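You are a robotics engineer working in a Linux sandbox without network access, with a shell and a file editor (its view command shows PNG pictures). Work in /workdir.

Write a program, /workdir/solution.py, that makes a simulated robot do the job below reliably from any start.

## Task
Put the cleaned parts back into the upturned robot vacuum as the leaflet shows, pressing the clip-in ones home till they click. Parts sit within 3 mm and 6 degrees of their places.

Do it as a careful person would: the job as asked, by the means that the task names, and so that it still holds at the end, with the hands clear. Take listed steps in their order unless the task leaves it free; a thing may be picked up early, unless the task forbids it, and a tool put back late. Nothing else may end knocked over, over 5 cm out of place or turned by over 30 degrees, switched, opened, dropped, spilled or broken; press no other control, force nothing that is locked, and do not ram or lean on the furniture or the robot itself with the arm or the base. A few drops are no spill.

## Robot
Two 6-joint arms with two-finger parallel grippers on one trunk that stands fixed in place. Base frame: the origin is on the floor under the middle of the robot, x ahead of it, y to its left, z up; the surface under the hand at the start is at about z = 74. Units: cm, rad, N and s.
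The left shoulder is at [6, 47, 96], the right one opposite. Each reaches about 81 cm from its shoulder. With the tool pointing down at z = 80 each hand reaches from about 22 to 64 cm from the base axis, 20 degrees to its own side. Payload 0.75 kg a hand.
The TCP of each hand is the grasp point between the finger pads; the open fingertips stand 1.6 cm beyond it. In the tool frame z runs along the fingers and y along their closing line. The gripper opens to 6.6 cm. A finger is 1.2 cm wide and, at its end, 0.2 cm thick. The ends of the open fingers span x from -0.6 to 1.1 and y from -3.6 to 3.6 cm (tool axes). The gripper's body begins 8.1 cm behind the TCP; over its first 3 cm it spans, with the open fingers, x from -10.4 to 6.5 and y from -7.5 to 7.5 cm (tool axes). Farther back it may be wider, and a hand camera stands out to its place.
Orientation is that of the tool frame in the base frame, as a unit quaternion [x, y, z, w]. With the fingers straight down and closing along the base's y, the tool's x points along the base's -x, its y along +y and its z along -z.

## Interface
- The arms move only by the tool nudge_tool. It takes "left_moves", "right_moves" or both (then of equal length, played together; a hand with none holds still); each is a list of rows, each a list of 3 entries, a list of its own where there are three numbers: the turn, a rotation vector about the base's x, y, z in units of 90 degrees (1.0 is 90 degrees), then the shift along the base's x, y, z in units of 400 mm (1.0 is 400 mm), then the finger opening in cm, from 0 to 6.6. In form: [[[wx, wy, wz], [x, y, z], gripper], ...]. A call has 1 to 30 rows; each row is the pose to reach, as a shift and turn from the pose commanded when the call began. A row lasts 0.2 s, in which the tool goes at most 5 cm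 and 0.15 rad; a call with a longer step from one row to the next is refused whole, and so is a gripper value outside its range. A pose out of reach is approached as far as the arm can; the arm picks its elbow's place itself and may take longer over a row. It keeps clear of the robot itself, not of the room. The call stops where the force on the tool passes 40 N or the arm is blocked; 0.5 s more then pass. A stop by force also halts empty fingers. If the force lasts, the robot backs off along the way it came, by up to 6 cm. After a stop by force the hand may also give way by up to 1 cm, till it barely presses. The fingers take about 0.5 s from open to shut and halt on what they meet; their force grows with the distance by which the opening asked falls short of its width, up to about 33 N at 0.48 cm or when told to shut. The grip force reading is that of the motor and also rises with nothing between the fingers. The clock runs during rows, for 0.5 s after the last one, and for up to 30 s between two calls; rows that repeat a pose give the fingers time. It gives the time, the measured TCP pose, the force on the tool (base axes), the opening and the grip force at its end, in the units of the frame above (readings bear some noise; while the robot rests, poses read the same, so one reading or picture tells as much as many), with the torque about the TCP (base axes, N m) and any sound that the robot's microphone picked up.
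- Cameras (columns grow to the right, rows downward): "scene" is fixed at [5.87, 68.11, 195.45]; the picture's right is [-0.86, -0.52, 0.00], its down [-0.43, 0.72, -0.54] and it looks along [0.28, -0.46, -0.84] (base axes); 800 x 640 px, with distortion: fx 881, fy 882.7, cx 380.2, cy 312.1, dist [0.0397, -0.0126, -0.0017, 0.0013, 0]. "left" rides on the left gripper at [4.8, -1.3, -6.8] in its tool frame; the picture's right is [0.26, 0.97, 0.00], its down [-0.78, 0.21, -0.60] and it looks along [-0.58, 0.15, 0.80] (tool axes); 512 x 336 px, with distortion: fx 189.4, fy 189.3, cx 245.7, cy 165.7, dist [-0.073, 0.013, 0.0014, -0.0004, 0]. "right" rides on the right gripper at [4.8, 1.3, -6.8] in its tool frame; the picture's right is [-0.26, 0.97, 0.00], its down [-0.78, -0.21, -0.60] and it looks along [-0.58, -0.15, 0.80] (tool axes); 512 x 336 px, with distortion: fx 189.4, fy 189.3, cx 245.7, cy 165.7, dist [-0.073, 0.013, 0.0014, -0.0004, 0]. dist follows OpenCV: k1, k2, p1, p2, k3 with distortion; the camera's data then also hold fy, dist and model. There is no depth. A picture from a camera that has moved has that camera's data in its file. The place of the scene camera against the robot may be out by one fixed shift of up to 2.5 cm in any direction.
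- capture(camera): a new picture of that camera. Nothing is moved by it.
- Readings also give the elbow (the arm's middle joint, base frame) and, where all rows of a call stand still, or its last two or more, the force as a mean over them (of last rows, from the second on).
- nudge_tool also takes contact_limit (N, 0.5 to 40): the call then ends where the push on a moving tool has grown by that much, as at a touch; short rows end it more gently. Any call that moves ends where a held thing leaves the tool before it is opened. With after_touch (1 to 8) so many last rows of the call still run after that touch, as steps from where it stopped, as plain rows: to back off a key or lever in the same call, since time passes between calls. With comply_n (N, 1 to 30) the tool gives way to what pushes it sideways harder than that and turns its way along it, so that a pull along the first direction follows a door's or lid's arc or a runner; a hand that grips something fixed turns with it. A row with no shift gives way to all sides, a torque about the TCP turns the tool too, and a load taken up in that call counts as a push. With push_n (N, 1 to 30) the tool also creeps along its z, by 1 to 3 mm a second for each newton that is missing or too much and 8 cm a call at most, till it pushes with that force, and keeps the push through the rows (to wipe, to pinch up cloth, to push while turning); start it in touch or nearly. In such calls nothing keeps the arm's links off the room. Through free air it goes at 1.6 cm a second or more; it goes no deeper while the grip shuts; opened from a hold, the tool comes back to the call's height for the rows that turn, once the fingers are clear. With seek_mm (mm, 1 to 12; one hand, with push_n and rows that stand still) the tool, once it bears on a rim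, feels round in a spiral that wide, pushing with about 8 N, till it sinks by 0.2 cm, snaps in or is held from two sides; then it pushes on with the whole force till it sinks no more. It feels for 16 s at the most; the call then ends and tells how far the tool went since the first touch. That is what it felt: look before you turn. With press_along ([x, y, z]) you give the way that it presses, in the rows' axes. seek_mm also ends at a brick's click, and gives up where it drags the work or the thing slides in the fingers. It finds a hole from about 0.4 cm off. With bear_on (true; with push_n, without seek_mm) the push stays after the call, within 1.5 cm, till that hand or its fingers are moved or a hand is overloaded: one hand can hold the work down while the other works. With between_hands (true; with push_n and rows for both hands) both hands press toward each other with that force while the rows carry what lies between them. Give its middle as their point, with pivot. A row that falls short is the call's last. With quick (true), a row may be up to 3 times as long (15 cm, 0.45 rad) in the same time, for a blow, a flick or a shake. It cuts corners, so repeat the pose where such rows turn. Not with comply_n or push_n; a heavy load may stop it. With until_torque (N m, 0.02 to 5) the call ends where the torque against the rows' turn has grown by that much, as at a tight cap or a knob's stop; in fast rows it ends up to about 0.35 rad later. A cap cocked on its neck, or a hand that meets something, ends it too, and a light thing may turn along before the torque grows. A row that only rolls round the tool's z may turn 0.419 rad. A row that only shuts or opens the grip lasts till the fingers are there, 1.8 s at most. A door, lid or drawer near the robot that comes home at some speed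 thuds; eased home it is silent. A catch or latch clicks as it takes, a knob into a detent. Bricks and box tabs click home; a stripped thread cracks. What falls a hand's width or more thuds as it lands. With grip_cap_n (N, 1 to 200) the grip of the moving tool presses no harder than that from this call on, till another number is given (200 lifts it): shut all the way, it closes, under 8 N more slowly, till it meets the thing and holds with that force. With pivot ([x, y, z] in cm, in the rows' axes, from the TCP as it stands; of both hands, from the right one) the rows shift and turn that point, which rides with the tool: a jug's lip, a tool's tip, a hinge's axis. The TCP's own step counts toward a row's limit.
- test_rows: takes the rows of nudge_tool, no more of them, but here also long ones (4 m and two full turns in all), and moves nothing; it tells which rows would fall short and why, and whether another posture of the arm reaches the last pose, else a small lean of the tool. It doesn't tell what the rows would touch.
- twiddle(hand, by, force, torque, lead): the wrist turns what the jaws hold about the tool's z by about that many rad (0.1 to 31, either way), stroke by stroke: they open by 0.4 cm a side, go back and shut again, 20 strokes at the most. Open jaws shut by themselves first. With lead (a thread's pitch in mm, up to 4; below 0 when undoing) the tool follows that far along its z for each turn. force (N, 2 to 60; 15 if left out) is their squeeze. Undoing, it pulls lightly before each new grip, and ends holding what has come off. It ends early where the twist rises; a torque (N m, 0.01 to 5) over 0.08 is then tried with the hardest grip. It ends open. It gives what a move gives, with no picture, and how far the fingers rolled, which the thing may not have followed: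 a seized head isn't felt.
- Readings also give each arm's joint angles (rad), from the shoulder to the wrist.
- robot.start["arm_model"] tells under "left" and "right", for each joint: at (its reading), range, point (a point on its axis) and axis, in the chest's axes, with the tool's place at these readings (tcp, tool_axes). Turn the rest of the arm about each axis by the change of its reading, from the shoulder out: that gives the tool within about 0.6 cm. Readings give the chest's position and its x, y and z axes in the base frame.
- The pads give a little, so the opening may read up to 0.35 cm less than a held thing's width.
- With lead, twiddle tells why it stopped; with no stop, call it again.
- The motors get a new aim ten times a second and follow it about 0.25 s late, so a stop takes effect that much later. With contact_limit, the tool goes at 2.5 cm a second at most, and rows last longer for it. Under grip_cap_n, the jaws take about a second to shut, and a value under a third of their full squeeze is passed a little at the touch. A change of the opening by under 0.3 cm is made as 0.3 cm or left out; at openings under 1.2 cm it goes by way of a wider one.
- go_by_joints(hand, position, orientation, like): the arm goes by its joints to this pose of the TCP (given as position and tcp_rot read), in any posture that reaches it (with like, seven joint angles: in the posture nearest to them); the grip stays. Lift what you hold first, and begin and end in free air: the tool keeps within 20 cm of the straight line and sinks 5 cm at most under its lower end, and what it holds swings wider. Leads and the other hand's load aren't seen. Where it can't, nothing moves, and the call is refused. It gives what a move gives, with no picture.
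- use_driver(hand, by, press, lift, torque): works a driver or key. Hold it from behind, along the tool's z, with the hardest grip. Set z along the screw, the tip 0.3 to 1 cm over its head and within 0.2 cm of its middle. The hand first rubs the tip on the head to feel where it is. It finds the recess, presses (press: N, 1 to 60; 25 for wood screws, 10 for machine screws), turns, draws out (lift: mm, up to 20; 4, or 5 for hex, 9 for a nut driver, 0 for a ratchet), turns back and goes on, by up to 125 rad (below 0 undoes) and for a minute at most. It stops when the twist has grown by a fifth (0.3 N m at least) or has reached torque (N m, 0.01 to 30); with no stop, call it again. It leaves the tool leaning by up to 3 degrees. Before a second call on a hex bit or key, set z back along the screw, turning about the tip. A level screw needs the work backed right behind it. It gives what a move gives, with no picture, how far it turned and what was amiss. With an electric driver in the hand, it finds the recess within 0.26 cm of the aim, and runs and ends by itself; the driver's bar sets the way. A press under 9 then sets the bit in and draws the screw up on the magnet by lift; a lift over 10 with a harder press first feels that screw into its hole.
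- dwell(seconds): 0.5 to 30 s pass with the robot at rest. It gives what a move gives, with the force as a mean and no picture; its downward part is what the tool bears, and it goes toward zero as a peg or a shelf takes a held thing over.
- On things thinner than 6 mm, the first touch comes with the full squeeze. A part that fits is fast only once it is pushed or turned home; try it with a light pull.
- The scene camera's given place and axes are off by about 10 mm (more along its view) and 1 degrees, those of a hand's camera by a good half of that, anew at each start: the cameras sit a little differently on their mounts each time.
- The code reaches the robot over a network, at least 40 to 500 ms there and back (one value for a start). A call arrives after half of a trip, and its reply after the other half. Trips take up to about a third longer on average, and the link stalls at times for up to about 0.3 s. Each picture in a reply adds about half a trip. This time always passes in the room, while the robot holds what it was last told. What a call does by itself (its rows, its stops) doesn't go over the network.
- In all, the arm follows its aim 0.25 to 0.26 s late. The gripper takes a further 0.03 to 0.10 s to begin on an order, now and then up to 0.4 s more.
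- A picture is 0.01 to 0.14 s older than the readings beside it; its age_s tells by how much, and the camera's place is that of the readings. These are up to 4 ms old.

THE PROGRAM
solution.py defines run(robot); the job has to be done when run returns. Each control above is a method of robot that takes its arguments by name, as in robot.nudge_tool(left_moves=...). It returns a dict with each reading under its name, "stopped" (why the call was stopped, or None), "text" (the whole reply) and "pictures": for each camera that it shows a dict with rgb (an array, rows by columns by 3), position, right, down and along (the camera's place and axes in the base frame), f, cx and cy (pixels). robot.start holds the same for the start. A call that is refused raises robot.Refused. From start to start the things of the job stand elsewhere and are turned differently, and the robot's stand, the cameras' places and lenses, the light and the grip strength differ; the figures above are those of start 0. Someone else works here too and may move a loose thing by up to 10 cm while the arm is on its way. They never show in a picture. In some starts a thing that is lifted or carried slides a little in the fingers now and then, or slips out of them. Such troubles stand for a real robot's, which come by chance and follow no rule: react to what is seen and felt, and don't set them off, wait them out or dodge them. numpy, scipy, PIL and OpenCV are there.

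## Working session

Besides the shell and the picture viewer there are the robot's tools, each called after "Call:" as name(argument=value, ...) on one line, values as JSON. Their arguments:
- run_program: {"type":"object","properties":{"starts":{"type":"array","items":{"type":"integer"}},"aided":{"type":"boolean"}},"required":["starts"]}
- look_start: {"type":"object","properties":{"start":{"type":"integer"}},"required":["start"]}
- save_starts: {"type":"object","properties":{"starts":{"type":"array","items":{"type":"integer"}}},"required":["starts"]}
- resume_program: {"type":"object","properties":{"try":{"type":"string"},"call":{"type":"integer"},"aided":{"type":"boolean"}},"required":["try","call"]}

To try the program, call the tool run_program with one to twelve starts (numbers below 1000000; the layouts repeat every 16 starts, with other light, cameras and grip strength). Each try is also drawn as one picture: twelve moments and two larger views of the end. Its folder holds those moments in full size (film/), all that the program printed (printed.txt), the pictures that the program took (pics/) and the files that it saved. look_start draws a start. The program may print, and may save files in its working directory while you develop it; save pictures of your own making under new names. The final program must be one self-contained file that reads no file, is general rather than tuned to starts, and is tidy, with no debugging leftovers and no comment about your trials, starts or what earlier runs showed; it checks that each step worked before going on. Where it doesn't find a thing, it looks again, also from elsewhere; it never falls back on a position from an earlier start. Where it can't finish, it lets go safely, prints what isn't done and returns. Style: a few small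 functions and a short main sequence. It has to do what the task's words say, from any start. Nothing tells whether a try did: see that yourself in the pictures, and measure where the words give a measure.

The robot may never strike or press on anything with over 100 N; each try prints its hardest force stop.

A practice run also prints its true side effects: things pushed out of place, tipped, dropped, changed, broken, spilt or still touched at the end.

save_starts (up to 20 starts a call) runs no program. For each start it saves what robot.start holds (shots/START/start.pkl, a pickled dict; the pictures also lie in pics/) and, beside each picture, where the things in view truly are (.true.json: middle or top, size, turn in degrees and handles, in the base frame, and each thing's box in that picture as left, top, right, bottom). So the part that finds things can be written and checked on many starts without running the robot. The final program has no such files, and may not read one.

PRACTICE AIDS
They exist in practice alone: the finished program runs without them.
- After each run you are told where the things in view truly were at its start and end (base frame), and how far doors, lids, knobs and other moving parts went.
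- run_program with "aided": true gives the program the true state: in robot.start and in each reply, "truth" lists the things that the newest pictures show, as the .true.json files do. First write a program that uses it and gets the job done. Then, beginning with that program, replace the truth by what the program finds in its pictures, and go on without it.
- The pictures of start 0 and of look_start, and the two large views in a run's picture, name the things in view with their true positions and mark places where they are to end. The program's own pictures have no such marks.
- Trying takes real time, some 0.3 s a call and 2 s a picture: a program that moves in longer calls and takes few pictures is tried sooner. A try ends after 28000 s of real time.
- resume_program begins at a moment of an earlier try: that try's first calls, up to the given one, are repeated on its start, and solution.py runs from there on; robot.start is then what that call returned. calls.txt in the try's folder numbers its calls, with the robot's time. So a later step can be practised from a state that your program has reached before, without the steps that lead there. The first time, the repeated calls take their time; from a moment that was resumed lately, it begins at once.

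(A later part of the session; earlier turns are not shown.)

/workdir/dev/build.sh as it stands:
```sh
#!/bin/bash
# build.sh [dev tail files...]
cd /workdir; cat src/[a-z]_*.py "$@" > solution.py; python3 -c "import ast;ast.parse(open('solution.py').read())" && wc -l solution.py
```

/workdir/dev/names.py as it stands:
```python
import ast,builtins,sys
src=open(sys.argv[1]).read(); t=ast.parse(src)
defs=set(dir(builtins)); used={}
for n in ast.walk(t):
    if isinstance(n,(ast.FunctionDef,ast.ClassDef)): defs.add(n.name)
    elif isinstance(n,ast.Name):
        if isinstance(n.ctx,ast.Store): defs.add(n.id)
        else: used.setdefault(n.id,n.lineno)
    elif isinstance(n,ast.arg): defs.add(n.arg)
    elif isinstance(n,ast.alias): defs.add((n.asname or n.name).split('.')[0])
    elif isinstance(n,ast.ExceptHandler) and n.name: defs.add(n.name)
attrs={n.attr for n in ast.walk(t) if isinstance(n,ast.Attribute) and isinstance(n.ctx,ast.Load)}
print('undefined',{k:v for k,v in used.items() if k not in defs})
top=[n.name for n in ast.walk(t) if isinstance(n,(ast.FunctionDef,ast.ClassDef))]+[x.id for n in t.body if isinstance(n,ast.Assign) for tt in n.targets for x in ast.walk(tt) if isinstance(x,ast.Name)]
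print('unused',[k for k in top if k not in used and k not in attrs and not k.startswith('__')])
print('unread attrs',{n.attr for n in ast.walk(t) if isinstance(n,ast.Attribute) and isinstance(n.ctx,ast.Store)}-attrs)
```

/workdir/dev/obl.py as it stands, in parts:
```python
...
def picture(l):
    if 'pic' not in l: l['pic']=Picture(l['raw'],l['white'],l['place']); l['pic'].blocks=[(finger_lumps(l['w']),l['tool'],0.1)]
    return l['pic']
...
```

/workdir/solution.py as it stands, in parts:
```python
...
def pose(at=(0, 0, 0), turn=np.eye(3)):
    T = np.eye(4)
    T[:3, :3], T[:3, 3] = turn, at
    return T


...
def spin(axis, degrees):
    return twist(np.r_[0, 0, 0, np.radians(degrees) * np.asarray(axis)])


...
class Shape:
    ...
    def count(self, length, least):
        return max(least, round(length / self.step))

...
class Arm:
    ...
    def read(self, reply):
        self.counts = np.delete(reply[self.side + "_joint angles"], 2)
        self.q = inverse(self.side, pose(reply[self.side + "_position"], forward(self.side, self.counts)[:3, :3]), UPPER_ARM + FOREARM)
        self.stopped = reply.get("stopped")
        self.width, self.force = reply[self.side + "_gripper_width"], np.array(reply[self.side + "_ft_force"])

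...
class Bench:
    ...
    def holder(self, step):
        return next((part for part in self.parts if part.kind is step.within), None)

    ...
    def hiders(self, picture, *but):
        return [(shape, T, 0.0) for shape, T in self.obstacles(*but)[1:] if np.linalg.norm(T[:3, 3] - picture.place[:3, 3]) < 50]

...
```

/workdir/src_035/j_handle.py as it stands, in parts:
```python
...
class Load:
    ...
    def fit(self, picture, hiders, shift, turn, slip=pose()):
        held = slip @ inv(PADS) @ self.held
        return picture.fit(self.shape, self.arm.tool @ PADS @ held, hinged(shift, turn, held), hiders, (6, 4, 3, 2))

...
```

```bash
cd /workdir; cat src/j_handle.py src/k_main.py
```

```text
# ---------------------------------------------------------------- handling a part

PADS = pose((0.3, 0, 1.2))      # where the fingers pinch, in the tool's frame


class Load:
    """A part in a hand: its pose in the tool's frame."""

    def __init__(self, arm, part, grasp):
        self.arm, self.part, self.grasp, self.origin = arm, part, grasp, part.place
        off = untwist(inv(arm.tool) @ part.place @ grasp.tool)
        self.held = twist(off * [1, 0, 1, 1, 1, 1]) @ inv(grasp.tool)
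        self.shape = part.kind.shape
        if part.kind is FOAM:
            self.shape = slab(*np.where(np.abs(self.held[1, :2]) > 0.7, arm.width + 0.05, FOAM.size[:2]) / 2, FOAM.size[2], 0.08, DARK)
        self.quality, arm.least_width = 0.0, 0.5 * grasp.width - 0.07
        part.lose()

    @property
    def place(self):
        return self.arm.tool @ self.held

    @property
    def points(self):
        return apply(self.held, lattice(*[(-0.5, 0.5)] * 2, (0, 1)) * self.part.kind.size)

    @property
    def tipped(self):
        return apart(self.held @ self.grasp.tool, pose())[1] > 11

    def tool_for(self, place):
        return place @ inv(self.held)

    def fit(self, picture, hiders, shift, turn, slip=pose()):
        held = slip @ inv(PADS) @ self.held
        return picture.fit(self.shape, self.arm.tool @ PADS @ held, hinged(shift, turn, held), hiders, (6, 4, 3, 2))

    def check(self, picture, hiders=(), margin=0.05):
        """Refit the part in the hand. It is taken as slid or tipped between the pads only if that fits much better, and about as well."""
        usual, first, down = self.part.kind.usual, not self.quality, -self.arm.tool[2, :3] * [1, 0, 1]
        best = still = self.fit(picture, hiders, *(((0.1, 0.03, 0.12), (0.6, 1.2, 0.6)) if first else (0.015, 0.15)))

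        def merit(fit):
            return fit.quality if fit is still else fit.quality - margin * usual - max(self.quality - fit.quality, 0)

        for tip in (0, -9, 9, -18, 18):
            slips = [pose(shift) @ spin(Y, tip) for shift in (0 * down, 0.55 * down, tip / 40 * X, -tip / 40 * X)[:4 if tip else 2]]
            best = max([best, *(self.fit(picture, hiders, (0.25, 0.005, 0.25), (0.05, 5, 0.05), slip) for slip in slips)], key=merit)
            if best.quality > 0.8 * usual:
                break
        if best.quality > 0.45 * usual and (first or best is not still):
            self.held, self.quality = inv(self.arm.tool) @ best.place, self.quality or min(best.quality, 0.9 * usual)
        return best


def find_again(bench, picture, part):
    """Refit a part in a close picture. False if it isn't about where it was; just there, a faint outline will do."""
    kind, hiders = part.kind, bench.casing + bench.hiders(picture, part)
    on_deck = np.abs(apply(inv(bench.deck) @ part.place, kind.corners[::2])[:, 2]).max() < 0.3
    info = lying(part.place) if part.on_table else loose((0.3, 0.3, 0.06), (0.3, 0.3, 3), part.place) if on_deck else loose(0.3, 3)
    turns = range(-90, 90, 10) if kind is CASTER and part.place[2, 2] > 0.99 else (-5, 0, 5)
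    fit = picture.search(kind.shape, part.place, info, 0.9, turns, hiders, 6)
    found = fit.quality > (0.33 if apart(fit.place, part.place)[0] < 0.4 else 0.55) * kind.usual
    if found:
        part.place = fit.place
    return found


def find_deck_again(bench, picture, step):
    """Refit the vacuum, which may slide on the table, and the cassette if the step is about that."""
    held = [(bench.load.shape, bench.load.place, 0.1)] if bench.load else []
    hiders = held + [(shape, T, 0.25 * (shape is not WHEEL.shape)) for shape, T, _ in bench.hiders(picture)]
    level = pose((*bench.deck[:2, 3], TABLE + DECK_HEIGHT)) @ spin(Z, heading(bench.deck))
    fit = picture.fit(DECK, level, loose((0.2, 0.2, 0.1), (0.3, 0.3, 0.5)), hiders, (8, 5, 3, 2))
    for span, poor, gain in ((3, 0.6, 0.08), (6, 0.45, 0.25)):
        other = picture.search(DECK, level, lying(level), span, steps(3 * span, 3), hiders) if fit.quality < poor else fit
        fit = other if other.quality > fit.quality + gain else fit
    if fit.quality > 0.45 and fit.amount > 30:
        for part in bench.parts:
            if part.seated:
                part.place = fit.place @ inv(bench.deck) @ part.place
        bench.deck = fit.place
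    if step.within:
        holder = bench.holder(step)
        info = loose((0.05, 0.05, 0.05), (0.2, 0.2, 0.4))
        holder.place = picture.fit(holder.kind.shape, holder.place, info, bench.casing + bench.hiders(picture, holder) + held, (4, 3, 2)).place
    return fit


def pick(bench, side, part, grasp):
    """Take a part into the hand. False if it no longer lies as the grasp was planned for."""
    arm, planned = bench.use(side), part.place
    above, arm.opening = raised(planned @ grasp.tool, 3.5 + part.kind.size[2] / 2), WIDE
    arm.travel(pose(max(0, 1.5 - STAND.room(apply(above, finger_points(WIDE))).min()) * X) @ above)
    if not find_again(bench, arm.look(), part):
        part.lose()
        return False
    bench.bed(part)
    if apart(planned, part.place)[0] > 1.2 or apart(planned, part.place)[1] > 8:
        return False
    goal, arm.opening = part.place @ grasp.tool, grasp.opening
    if STAND.room(goal[:3, 3]) < 7:     # keep off the robot's stand; the nearer finger pushes the part along as it shuts
        goal = goal @ pose(goal[0, 1] * max(0, (grasp.opening - grasp.width) / 2 - 0.4) * Y)
    tips = finger_points(grasp.opening)[:8]
    over = apply(part.place, part.kind.corners)[:, 2].max() - apply(goal, tips)[:, 2].min()
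    arm.approach(raised(goal, np.clip(over, 0, 2.5) + 0.3), tips, 0.22)
    if arm.lower(goal) > (0.65 if part.kind is CASSETTE else 0.3):
        raise Trouble(f"the fingers met something above the {part.kind.name}")
    arm.grip(0, 7, grip_cap_n=12 if part.kind is FOAM else 200)
    bench.handled.add(part.kind)
    if part.kind in PLATES and arm.width > grasp.width - 1.6 and (arm.width < grasp.width - 0.6) != (part.place[2, 2] < 0):
        part.place = part.place @ part.kind.falls[0].rest
        arm.grip(WIDE)
        arm.slide(raised(arm.tool, 3), 1.0)
        return False
    bench.load = Load(arm, part, grasp)
    arm.slide(raised(arm.tool, 3))
    picture = arm.look()
    bench.load.check(picture, bench.hiders(picture))
    return True


def let_go(bench, way=Z):
    """Open the fingers and draw them off that way. The part stays where it is."""
    load, arm, bench.load = bench.load, bench.load.arm, None
    load.part.place, arm.least_width = load.place, None
    arm.grip(load.grasp.release, 4)
    for _ in range(5):
        if arm.width < load.grasp.release - 1:      # they are between walls, and would pull those up with them
            arm.grip(0)
            arm.steer(0.25 * Z, TIP * Z)
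            arm.grip(load.grasp.release, 4)
    arm.slide(pose(2 * way) @ arm.tool, 1.0)
    arm.opening = WIDE
    arm.slide(pose(2.5 * way) @ arm.tool)


def put_down(bench, place):
    """Set the part down. If it has tipped in the fingers, it is set on its edge and left to settle."""
    load, arm = bench.load, bench.load.arm

    def tool_at(height):
        level = load.tool_for(place)
        tool = place @ load.grasp.tool if load.tipped else level
        return raised(tool, height + apply(level, load.points)[:, 2].min() - apply(tool, load.points)[:, 2].min())

    arm.travel(tool_at(3), load.points)
    load.check(arm.look())
    arm.approach(tool_at(0.5), load.points, 0.3)
    if arm.lower(tool_at(-0.2), load.held[:3, 3]) > 1.2 and place is not load.origin:
        raise Trouble(f"something is in the way of the {load.part.kind.name}")
    topples = all(rest[2, :3] @ place[2, :3] < 0.9 for rest in (load.origin, *load.part.kind.rests))
    back = -arm.tool[:3, 2] * [1, 1, abs(arm.tool[2, 1]) < 0.5]     # a finger that lies on top goes off level, and so draws it over
    let_go(bench, unit(back) if topples else Z)
    load.part.place = place
    if topples:
        load.part.lose()


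def insert(bench, step, turn):
    """Lower the part into its bay and let go. If it lands on the rim, lift it, look and aim anew."""
    load, arm, underside = bench.load, bench.load.arm, step.kind.corners[::2]

    def tool_at(height, aside=np.zeros(3)):
        return load.tool_for(pose(height * Z + aside) @ bench.seat(step) @ spin(Z, turn))

    def look(margin):
        picture = arm.look()
        load.check(picture, [(step.walls, bench.seat(step), 0.0)] + bench.hiders(picture), margin)
        find_deck_again(bench, picture, step)

    arm.travel(tool_at(step.rim + 2.5), load.points)
    for attempt in range(4):
        look(0.05)
        if load.tipped:
            raise Trouble(f"the {step.kind.name} has tipped in the fingers")
        aside = 0.03 * attempt * RANDOM.normal(size=3) * [1, 1, 0]
        arm.approach(tool_at(step.rim + 0.3, aside), apply(load.held, underside), 0.075)
        tips = apply(inv(load.held), finger_points(arm.width)[:8])[:, 2].min()
        release = max(step.release, min(step.rim + 0.1 - tips, step.rim - 0.25))
        arm.lower(tool_at(release, aside), load.held[:3, 3])
        look(0.17)
        if apply(inv(bench.seat(step)) @ load.place, underside)[:, 2].max() < max((release + step.rim) / 2 + 0.04, step.rim - 0.6):
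            return let_go(bench)
        arm.slide(raised(arm.tool, 2.7), 1.0)
    raise Trouble(f"the {step.kind.name} does not go into its place")


def touch_pose(bench, point, part=None):
    """The arm and the pose with which shut fingers best press down on a point."""
    choices, obstacles = [], bench.obstacles(part)[int(HULL.room(apply(inv(bench.deck), point)) < 0):]
    tip, cramped = lattice((-0.16, 0.82), (-0.19, 0.19), [TIP]), STAND.room(point) < 6.5
    for side in SHOULDER:
        way = point - SHOULDER[side]
        for pitch, turn in [(pitch, turn) for pitch in range(-18 * cramped, 56, 3) for turn in range(-90, 91, 30 if cramped else 90)]:
            T = spin(Z, np.degrees(np.arctan2(way[1], way[0]))) @ spin(Y, -pitch) @ DOWN @ spin(Z, turn)
            corners = apply(T, tip)
            T = pose(point - corners[corners[:, 2] < corners[:, 2].min() + 0.1].mean(0)) @ T
            if part and part.kind is FOAM:          # it lies deep, so keep away from the wall that the fingers lean toward
                T = pose(3 * T[:3, 2] * [1, 1, 0]) @ T
            cost = strain(side, T) + (pitch / 25) ** 2 + 0.5 * bench.arms[side].parked
            if part and part.kind is CASSETTE:      # across its thin dividing wall
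                cost -= 8 * abs(T[:3, 0] @ part.place[:3, 0])
            choices.append((cost + crowding(raised(T, 0.3)[None], [0], obstacles)[0], side, T))
    cost, side, T = min(choices, key=lambda choice: choice[0])
    if not np.isfinite(cost):
        raise Trouble("no fingertip reaches the place to press")
    return side, T


def touch(bench, point, part, clear, depth=0.8):
    """Bring shut fingers down on a point from so high. Gives the arm, the fingertip and how high it found the point."""
    side, goal = touch_pose(bench, point, part)
    arm, tip = bench.use(side), apply(inv(goal), point)
    arm.opening = 0
    arm.travel(raised(goal, clear))
    arm.approach(raised(goal, 0.6), [tip], 0.12)
    return arm, tip, arm.lower(raised(goal, -depth), tip) - depth


def press(bench, step, part):
    """Feel how high a part lies at its bay, and press it home. Tells whether it is there."""
    part.place, force = bench.seat(step, part.place), 0
    arm, tip, height = touch(bench, part.top, part, step.rim + 2)
    most = (34 if step.clips else 14 * (height > 0.3)) * (-0.6 < height < max(0.5, step.rim - 0.8))
    while not bench.clicked and force < 1.6 * most and np.linalg.norm(arm.force) < most:
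        force = force + 3.5 if arm.lean(-3.5 * Z) else np.inf
    height = min(height, (apply(arm.tool, tip) - part.top)[2])
    if 0 < force < np.inf:
        arm.lean(force * Z)
    arm.slide(raised(arm.tool, 2.5 + max(0, step.rim - part.kind.size[2])), 1.0)
    if height < -0.6 and not force:
        part.lose()
        raise Trouble(f"the {part.kind.name} is not in its bay")
    return bench.clicked if step.clips else height < 0.35


def stroke(arm, shifts):
    """Move a fingertip that bears lightly on a part through these shifts, and lift it off."""
    arm.send([pose(shift) @ forward(arm.side, arm.aim) for shift in (*np.zeros((3, 3)), *shifts)], push_n=5, press_along=[0, 0, -1])
    arm.slide(raised(arm.tool, 5), 1.0)


def drag(bench, part, by):
    """Draw a part over the table with a fingertip on its top, as far as the wrist allows."""
    arm, _, _ = touch(bench, part.top, part, 3)
    by = by * next((share for share in (1, 0.8, 0.6, 0.4) if np.isfinite(strain(arm.side, pose(share * by) @ arm.tool))), 0.3)
    stroke(arm, np.linspace(0 * by, by, 2 + 2 * int(np.linalg.norm(by))))
    part.place = pose(by) @ part.place
    part.lose()


def rub(bench, step, part):
    """Work a part that can't be gripped toward its bay and round about there, so that it drops in."""
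    way = (bench.seat(step) - part.place)[:3, 3] * [1, 1, 0]
    by = unit(way) * min(np.linalg.norm(way), 3)
    arm, _, _ = touch(bench, part.top, part, 3)
    stroke(arm, [by * min(1, k / 6) + min(k / 8, 1.1, (19 - k) / 2) * spin(Z, 45 * k)[:3, 0] for k in range(20)])
    part.place, part.at_bay = pose(by) @ part.place, np.linalg.norm(way) < 3
    if not part.at_bay:
        part.lose()


def pull_vacuum(bench, step):
    """Hook a fingertip into the right wheel's bay, and draw the vacuum a little way toward that arm."""
    arm, tip, _ = touch(bench, apply(bench.deck, (11.2, -1.5, -1.5)), None, 4, 0)
    way = unit((SHOULDER[arm.side] - apply(arm.tool, tip)) * [1, 1, 0])
    find_deck_again(bench, arm.look(), step)
    before = (bench.home, bench.deck)
    for _ in range(14):
        if any(apart(place, bench.deck)[0] > 2.8 or apart(place, bench.deck)[1] > 15 for place in before):
            break
        arm.shift(0.8 * way, 2)
        find_deck_again(bench, arm.look(), step)
    arm.shift(-1.5 * way, 2)
    arm.slide(raised(arm.tool, 4.5), 1.0)


# ---------------------------------------------------------------- the job

SHIFTS = np.array([far * spin(Z, turn)[:3, 0] for far in (4, 7, 10, 13) for turn in range(0, 360, 20)])


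def room_after(bench, part, place, shifts):
    """How much room a part at a place on the table would have after each of these shifts."""
    body = apply(place, lattice(*[np.linspace(-0.5, 0.5, 5)] * 2, (0, 1)) * part.kind.size) * [1, 1, 0] + (TABLE + 0.9) * Z
    return bench.room(body + shifts[..., None, :], part).min(-1)


def resting_spots(bench, part):
    """Places where a part can be put down to be taken another way or by the other hand; none out by the leaflet."""
    kind, room = part.kind, np.hypot(*part.kind.size[:2]) / 2 + 1
    spots = lattice(np.arange(20, bench.deck[0, 3] + 13, 3.9), steps(78, 3.9), [TABLE])
    spots = spots[(bench.inset(spots) > room - 2) & (STAND.room(spots + 7 * Z) > room) & (bench.room(spots + 0.9 * Z, part) > room + 0.5)]
    places = [pose(spot) @ spin(Z, turn) @ rest for spot in spots[::1 + len(spots) // 70] for turn in range(0, 360, 30) for rest in kind.rests]
    if part.on_table and len(spots) < 8:
        shifts = SHIFTS[(bench.inset(part.top + SHIFTS) > 2) & (STAND.room(part.top + SHIFTS) > room)]
        places += [pose(shift) @ part.place for shift in shifts[room_after(bench, part, part.place, shifts) > 1.5]]
    if kind is WHEEL:
        places += [bench.deck @ pose((x, -6.4, 0)) @ spin(Z, turn) for x in (-8.3, 8.3) for turn in (90, 270)]
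    return places


def goals_of(bench, step, seat=None):
    return [raised((bench.seat(step) if seat is None else seat) @ spin(Z, turn), step.release) for turn in step.kind.turns]


def choose_route(bench, step, part, shunned):
    """The hand and grasp for the next move, where it takes the part, and its turn if that is into the bay."""
    goals, spots = goals_of(bench, step), resting_spots(bench, part)
    if part.fall:
        edges, spots = ([spot @ T for spot in spots if spot[2, 2] > 0.99 for T in lies] for lies in (part.fall.edges, [part.fall.rest]))
        route = plan_route(part.fall, part.place, edges, spots, bench.obstacles(part), shunned)
    else:
        route = plan_route(step.kind, part.place, goals, spots, bench.obstacles(part), shunned)
    if route:
        side, grasp, place = route[0]
        return side, grasp, place, next((turn for turn, goal in zip(step.kind.turns, goals) if goal is place), None)


def has_route(bench, step, part, shift):
    place, part.place = part.place, pose(shift) @ part.place
    move, part.place = choose_route(bench, step, part, []), place
    return move is not None


def choose_drag(bench, step, part):
    """The shift over the table that best brings a part within reach and clear of its neighbours."""
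    room = room_after(bench, part, part.place, SHIFTS[:, None] * np.linspace(0, 1, 6)[:, None])
    cost = reach_costs(part.fall or part.kind, [pose(shift) @ part.place for shift in SHIFTS])
    cost = (cost + reach_costs(part.fall or part.kind, goals_of(bench, step)).min(0).clip(max=8)).min(1)
    cost += 0.15 * np.linalg.norm(SHIFTS, axis=1) + (3 - room[:, -1]).clip(0) + 20 * (min(room[0, 0], 0.8) - room.min(1)).clip(0)
    cost += (8 - STAND.room(part.top + SHIFTS + 4 * Z)).clip(0)
    cost[bench.inset(part.top + SHIFTS) < 1] = np.inf
    shifts = [SHIFTS[k] for k in np.argsort(cost)[:16] if cost[k] < cost.min() + 5]
    if not shifts:
        raise Trouble(f"no way was found to bring the {part.kind.name} to its place")
    return max(shifts, key=lambda shift: sum(has_route(bench, step, part, share * shift) for share in (0.7, 1)))


def far_off(bench):
    """Whether the cassette's bay lies at the very end of the arms' reach."""
    seat = next(bench.seat(step) for step in STEPS if step.kind is CASSETTE)
    return max(reach_costs(step.kind, goals_of(bench, step, seat @ step.seat)).min() for step in STEPS if step.within) > 1.7


def look_at_bay(bench, step, part):
    """A close picture of a part's bay, and its seat there."""
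    side = next(arm.side for arm in bench.arms.values() if not arm.parked)
    picture, = photograph(bench, side, [apply(bench.seat(step), step.rim * Z)], 17) or [bench.use(side).look()]
    find_deck_again(bench, picture, step)
    return picture, bench.seat(step, part.place)


def turn_on_stub(bench, step, part):
    """By how many degrees a brush has turned on its round stub."""
    picture, seat = look_at_bay(bench, step, part)
    fit = picture.search(step.kind.shape, raised(seat, 0.1), lying(seat, 0.3), 0.3, steps(40, 5), bench.hiders(picture, part))
    part.place = fit.place if fit.quality > 0.6 * step.kind.usual else seat
    return abs(heading(inv(seat) @ part.place))


def lies_in_bay(bench, step, part):
    """Look how a part lies that was let go at its bay: level in it, on its rim or with one side down."""
    kind, (picture, seat) = step.kind, look_at_bay(bench, step, part)
    starts = [seat, raised(seat, step.rim / 2), raised(seat, step.rim), part.place]
    for way, share in [(way, share) for way in (X, -X, Y, -Y) for share in (0.5, 1)]:
        half = np.abs(way) @ kind.corners[-1]
        tilt = min(np.degrees(np.arctan(share * step.rim / half / 2)), 25)
        starts.append(seat @ pose(0.4 * way + (step.rim - half * np.sin(np.radians(tilt))) * Z) @ spin(np.cross(way, Z), tilt))
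    hiders = [(step.walls, seat, 0.0)] + bench.hiders(picture, part)
    fits = [picture.fit(kind.shape, start, loose(0.25, 2.5), hiders, (8, 5, 3, 2)) for start in starts]
    fits.append(picture.search(kind.shape, raised(seat, step.rim), loose(0.25, 2.5), 3, steps(24, 6), hiders))
    for fit in fits:
        fit.quality *= not wrong_face(kind, fit.place, picture)
    if kind is FOAM:    # its edges hardly show at the bottom of the cassette
        fits[0].quality = max(fits[0].quality, 0.45)
    fit = max(fits, key=lambda fit: fit.quality * min(1, fit.amount / 25) + 0.06 * (fit is fits[0]) - 0.06 * (fit is fits[-1]))
    part.place = fit.place
    if fit.quality < 0.5 * kind.usual:
        part.lose()
        return False
    return (apply(inv(seat) @ fit.place, kind.corners) - kind.corners)[:, 2].max() < 0.6


def roomy_spot(bench, load):
    """The place on the table that a part came from, or one close by if it may have been leaning on something there."""
    shifts = np.r_[[0 * Z], SHIFTS[bench.inset(load.origin[:3, 3] + SHIFTS) > 2]]
    tools = np.array([pose(shift) for shift in shifts]) @ load.origin @ load.grasp.tool
    cost = strain(load.arm.side, tools) + crowding(tools, np.full(len(tools), load.grasp.release), bench.obstacles())
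    cost += 0.3 * np.linalg.norm(shifts, axis=1) + 4 * (2 - room_after(bench, load.part, load.origin, shifts)).clip(0)
    return pose(shifts[cost.argmin()]) @ load.origin


def free_hands(bench, step):
    """Put back what is still held after trouble. What has slipped out over its bay may lie in it."""
    load = bench.load
    if load and load.arm.least_width is not None:
        if load.tipped and bench.ground(load.origin[:3, 3]) == TABLE:
            load.origin = roomy_spot(bench, load)
        put_down(bench, load.origin)
    elif load:
        part, bench.load = load.part, None
        part.place, part.at_bay = load.place, np.linalg.norm((load.place - bench.seat(step))[:2, 3]) < max(2, 0.3 * part.kind.size[0])
        if not part.at_bay:
            part.lose()


def take_up(bench, step, part, shunned):
    """Get the part into a hand. Gives the move that it was taken for, or None if it is to be looked at again."""
    bench.bed(part)
    for _ in range(3):
        move = choose_route(bench, step, part, shunned)
        if move is None or (part.on_table and shunned.count(move[:2]) > 1):
            shunned.clear()
            return drag(bench, part, choose_drag(bench, step, part)) if part.on_table else rub(bench, step, part)
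        shunned.append(move[:2])
        if pick(bench, move[0], part, move[1]):
            return move
        if part.place is not None or part.kind not in bench.handled:    # else the next look is to be from another side
            shunned.pop()
        if part.place is None:
            return None


def bring(bench, step, part, shunned):
    """Move the part once: into its bay, or to where it can be taken better."""
    locate(bench, part)
    move = take_up(bench, step, part, shunned)
    if move is not None and move[3] is None:
        put_down(bench, move[2])
        shunned.pop()
    elif move is not None:
        insert(bench, step, move[3])
        part.at_bay = True


def send_home(bench, step, part, troubles):
    part.at_bay = False
    if step.kind is BRUSH and troubles < 5 and turn_on_stub(bench, step, part) > 4.5:
        raise Trouble("the side brush has turned on its stub")
    for _ in range(2):
        if press(bench, step, part):
            return
        if not lies_in_bay(bench, step, part):
            raise Trouble(f"the {part.kind.name} lies askew")
    if step.kind in PLATES and troubles < 3:
        part.place = raised(bench.seat(step, part.place), step.rim)
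        raise Trouble(f"the {part.kind.name} does not click in, and may be upside down")
    print(f"the {part.kind.name} lies in its place, but was not felt to go home")


def do_step(bench, step):
    part = next(part for part in bench.parts if part.kind is step.kind and not part.seated)
    shunned, troubles, bench.earlier_clicks = [], 0, max(bench.earlier_clicks, bench.clicks)
    if step.kind is CASSETTE and far_off(bench):
        pull_vacuum(bench, step)
    for _ in range(32):
        try:
            free_hands(bench, step)
            if part.at_bay:
                send_home(bench, step, part, troubles)
                part.seated = True
                return
            bring(bench, step, part, shunned)
        except Trouble as trouble:
            print(trouble)
            troubles += 1
            if troubles > 10:
                break
    raise Trouble(f"the {step.kind.name} could not be brought to its place")


def leave(bench, step):
    """Put down what a hand still holds, and take both hands away."""
    for action in (lambda: free_hands(bench, step), lambda: bench.load and let_go(bench), *(arm.park for arm in bench.arms.values())):
        try:
            action()
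        except Trouble as trouble:
            print(trouble)


def run(robot):
    bench, left = Bench([Arm(robot, side) for side in SHOULDER]), list(STEPS)
    try:
        bench.deck = bench.home = calibrate(bench.arms.values())
        for _ in range(2):
            if any(part.place is None for part in bench.parts):
                survey(bench)
        bench.mark_bounds()
        while left:
            do_step(bench, left[0])
            left.pop(0)
    except Trouble as trouble:
        print(f"Stopped: {trouble}. Not done: {', '.join(step.kind.name for step in left)}.")
    leave(bench, (left or STEPS)[0])
```

```bash
cd /workdir; awk 'length>140{print FILENAME": "FNR": "length}' src/*.py; dev/build.sh; python3 dev/names.py solution.py; grep -n "open(\|pickle\|truth\|imwrite\|np.save\|print(" solution.py; head -30 solution.py
```

```text
src/j_handle.py: 88: 143
src/k_main.py: 19: 143
1934 solution.py
undefined {}
unused ['run']
unread attrs set()
1237:def footprint(size, turn):
1249:    scores = np.array([cv2.filter2D(tones, -1, footprint(size, turn), borderType=cv2.BORDER_REPLICATE) for turn in turns])
1888:    print(f"the {part.kind.name} lies in its place, but was not felt to go home")
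1905:            print(trouble)
1918:            print(trouble)
1933:        print(f"Stopped: {trouble}. Not done: {', '.join(step.kind.name for step in left)}.")
"""Put the cleaned parts back into the upturned robot vacuum, in the leaflet's order.

Lengths are in cm and poses are 4 x 4 matrices. Everything is found by fitting edge models to the pictures.
"""
import cv2
import numpy as np
from scipy.optimize import least_squares
from scipy.spatial import ConvexHull

X, Y, Z = np.eye(3)


class Trouble(Exception):
    """A step did not work out."""


# ---------------------------------------------------------------- poses

def unit(v):
    return v / (np.linalg.norm(v, axis=-1, keepdims=True) + 1e-12)


def pose(at=(0, 0, 0), turn=np.eye(3)):
    T = np.eye(4)
    T[:3, :3], T[:3, 3] = turn, at
    return T


def twist(x):
    return pose(x[:3], cv2.Rodrigues(np.array(x[3:], float))[0])
```

```bash
cd /workdir; python3 - <<'E'
import re
p='src/j_handle.py'; s=open(p).read()
a="""        holder.place = picture.fit(holder.kind.shape, holder.place, info, bench.casing + bench.hiders(picture, holder) + held, (4, 3, 2)).place
"""
b="""        hiders = bench.casing + bench.hiders(picture, holder) + held
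        holder.place = picture.fit(holder.kind.shape, holder.place, info, hiders, (4, 3, 2)).place
"""
assert s.count(a)==1; open(p,'w').write(s.replace(a,b))
p='src/k_main.py'; s=open(p).read()
a="""    places = [pose(spot) @ spin(Z, turn) @ rest for spot in spots[::1 + len(spots) // 70] for turn in range(0, 360, 30) for rest in kind.rests]
"""
b="""    some = spots[::1 + len(spots) // 70]
    places = [pose(spot) @ spin(Z, turn) @ rest for spot in some for turn in range(0, 360, 30) for rest in kind.rests]
"""
assert s.count(a)==1; open(p,'w').write(s.replace(a,b))
E
dev/build.sh; python3 dev/names.py solution.py; diff -r src src_035; cp solution.py dev/final_c.py; cp -r src src_037
```

```text
1936 solution.py
undefined {}
unused ['run']
unread attrs set()
diff -r src/j_handle.py src_035/j_handle.py
88,89c88
<         hiders = bench.casing + bench.hiders(picture, holder) + held
<         holder.place = picture.fit(holder.kind.shape, holder.place, info, hiders, (4, 3, 2)).place
---
>         holder.place = picture.fit(holder.kind.shape, holder.place, info, bench.casing + bench.hiders(picture, holder) + held, (4, 3, 2)).place
diff -r src/k_main.py src_035/k_main.py
19,20c19
<     some = spots[::1 + len(spots) // 70]
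<     places = [pose(spot) @ spin(Z, turn) @ rest for spot in some for turn in range(0, 360, 30) for rest in kind.rests]
---
>     places = [pose(spot) @ spin(Z, turn) @ rest for spot in spots[::1 + len(spots) // 70] for turn in range(0, 360, 30) for rest in kind.rests]
```

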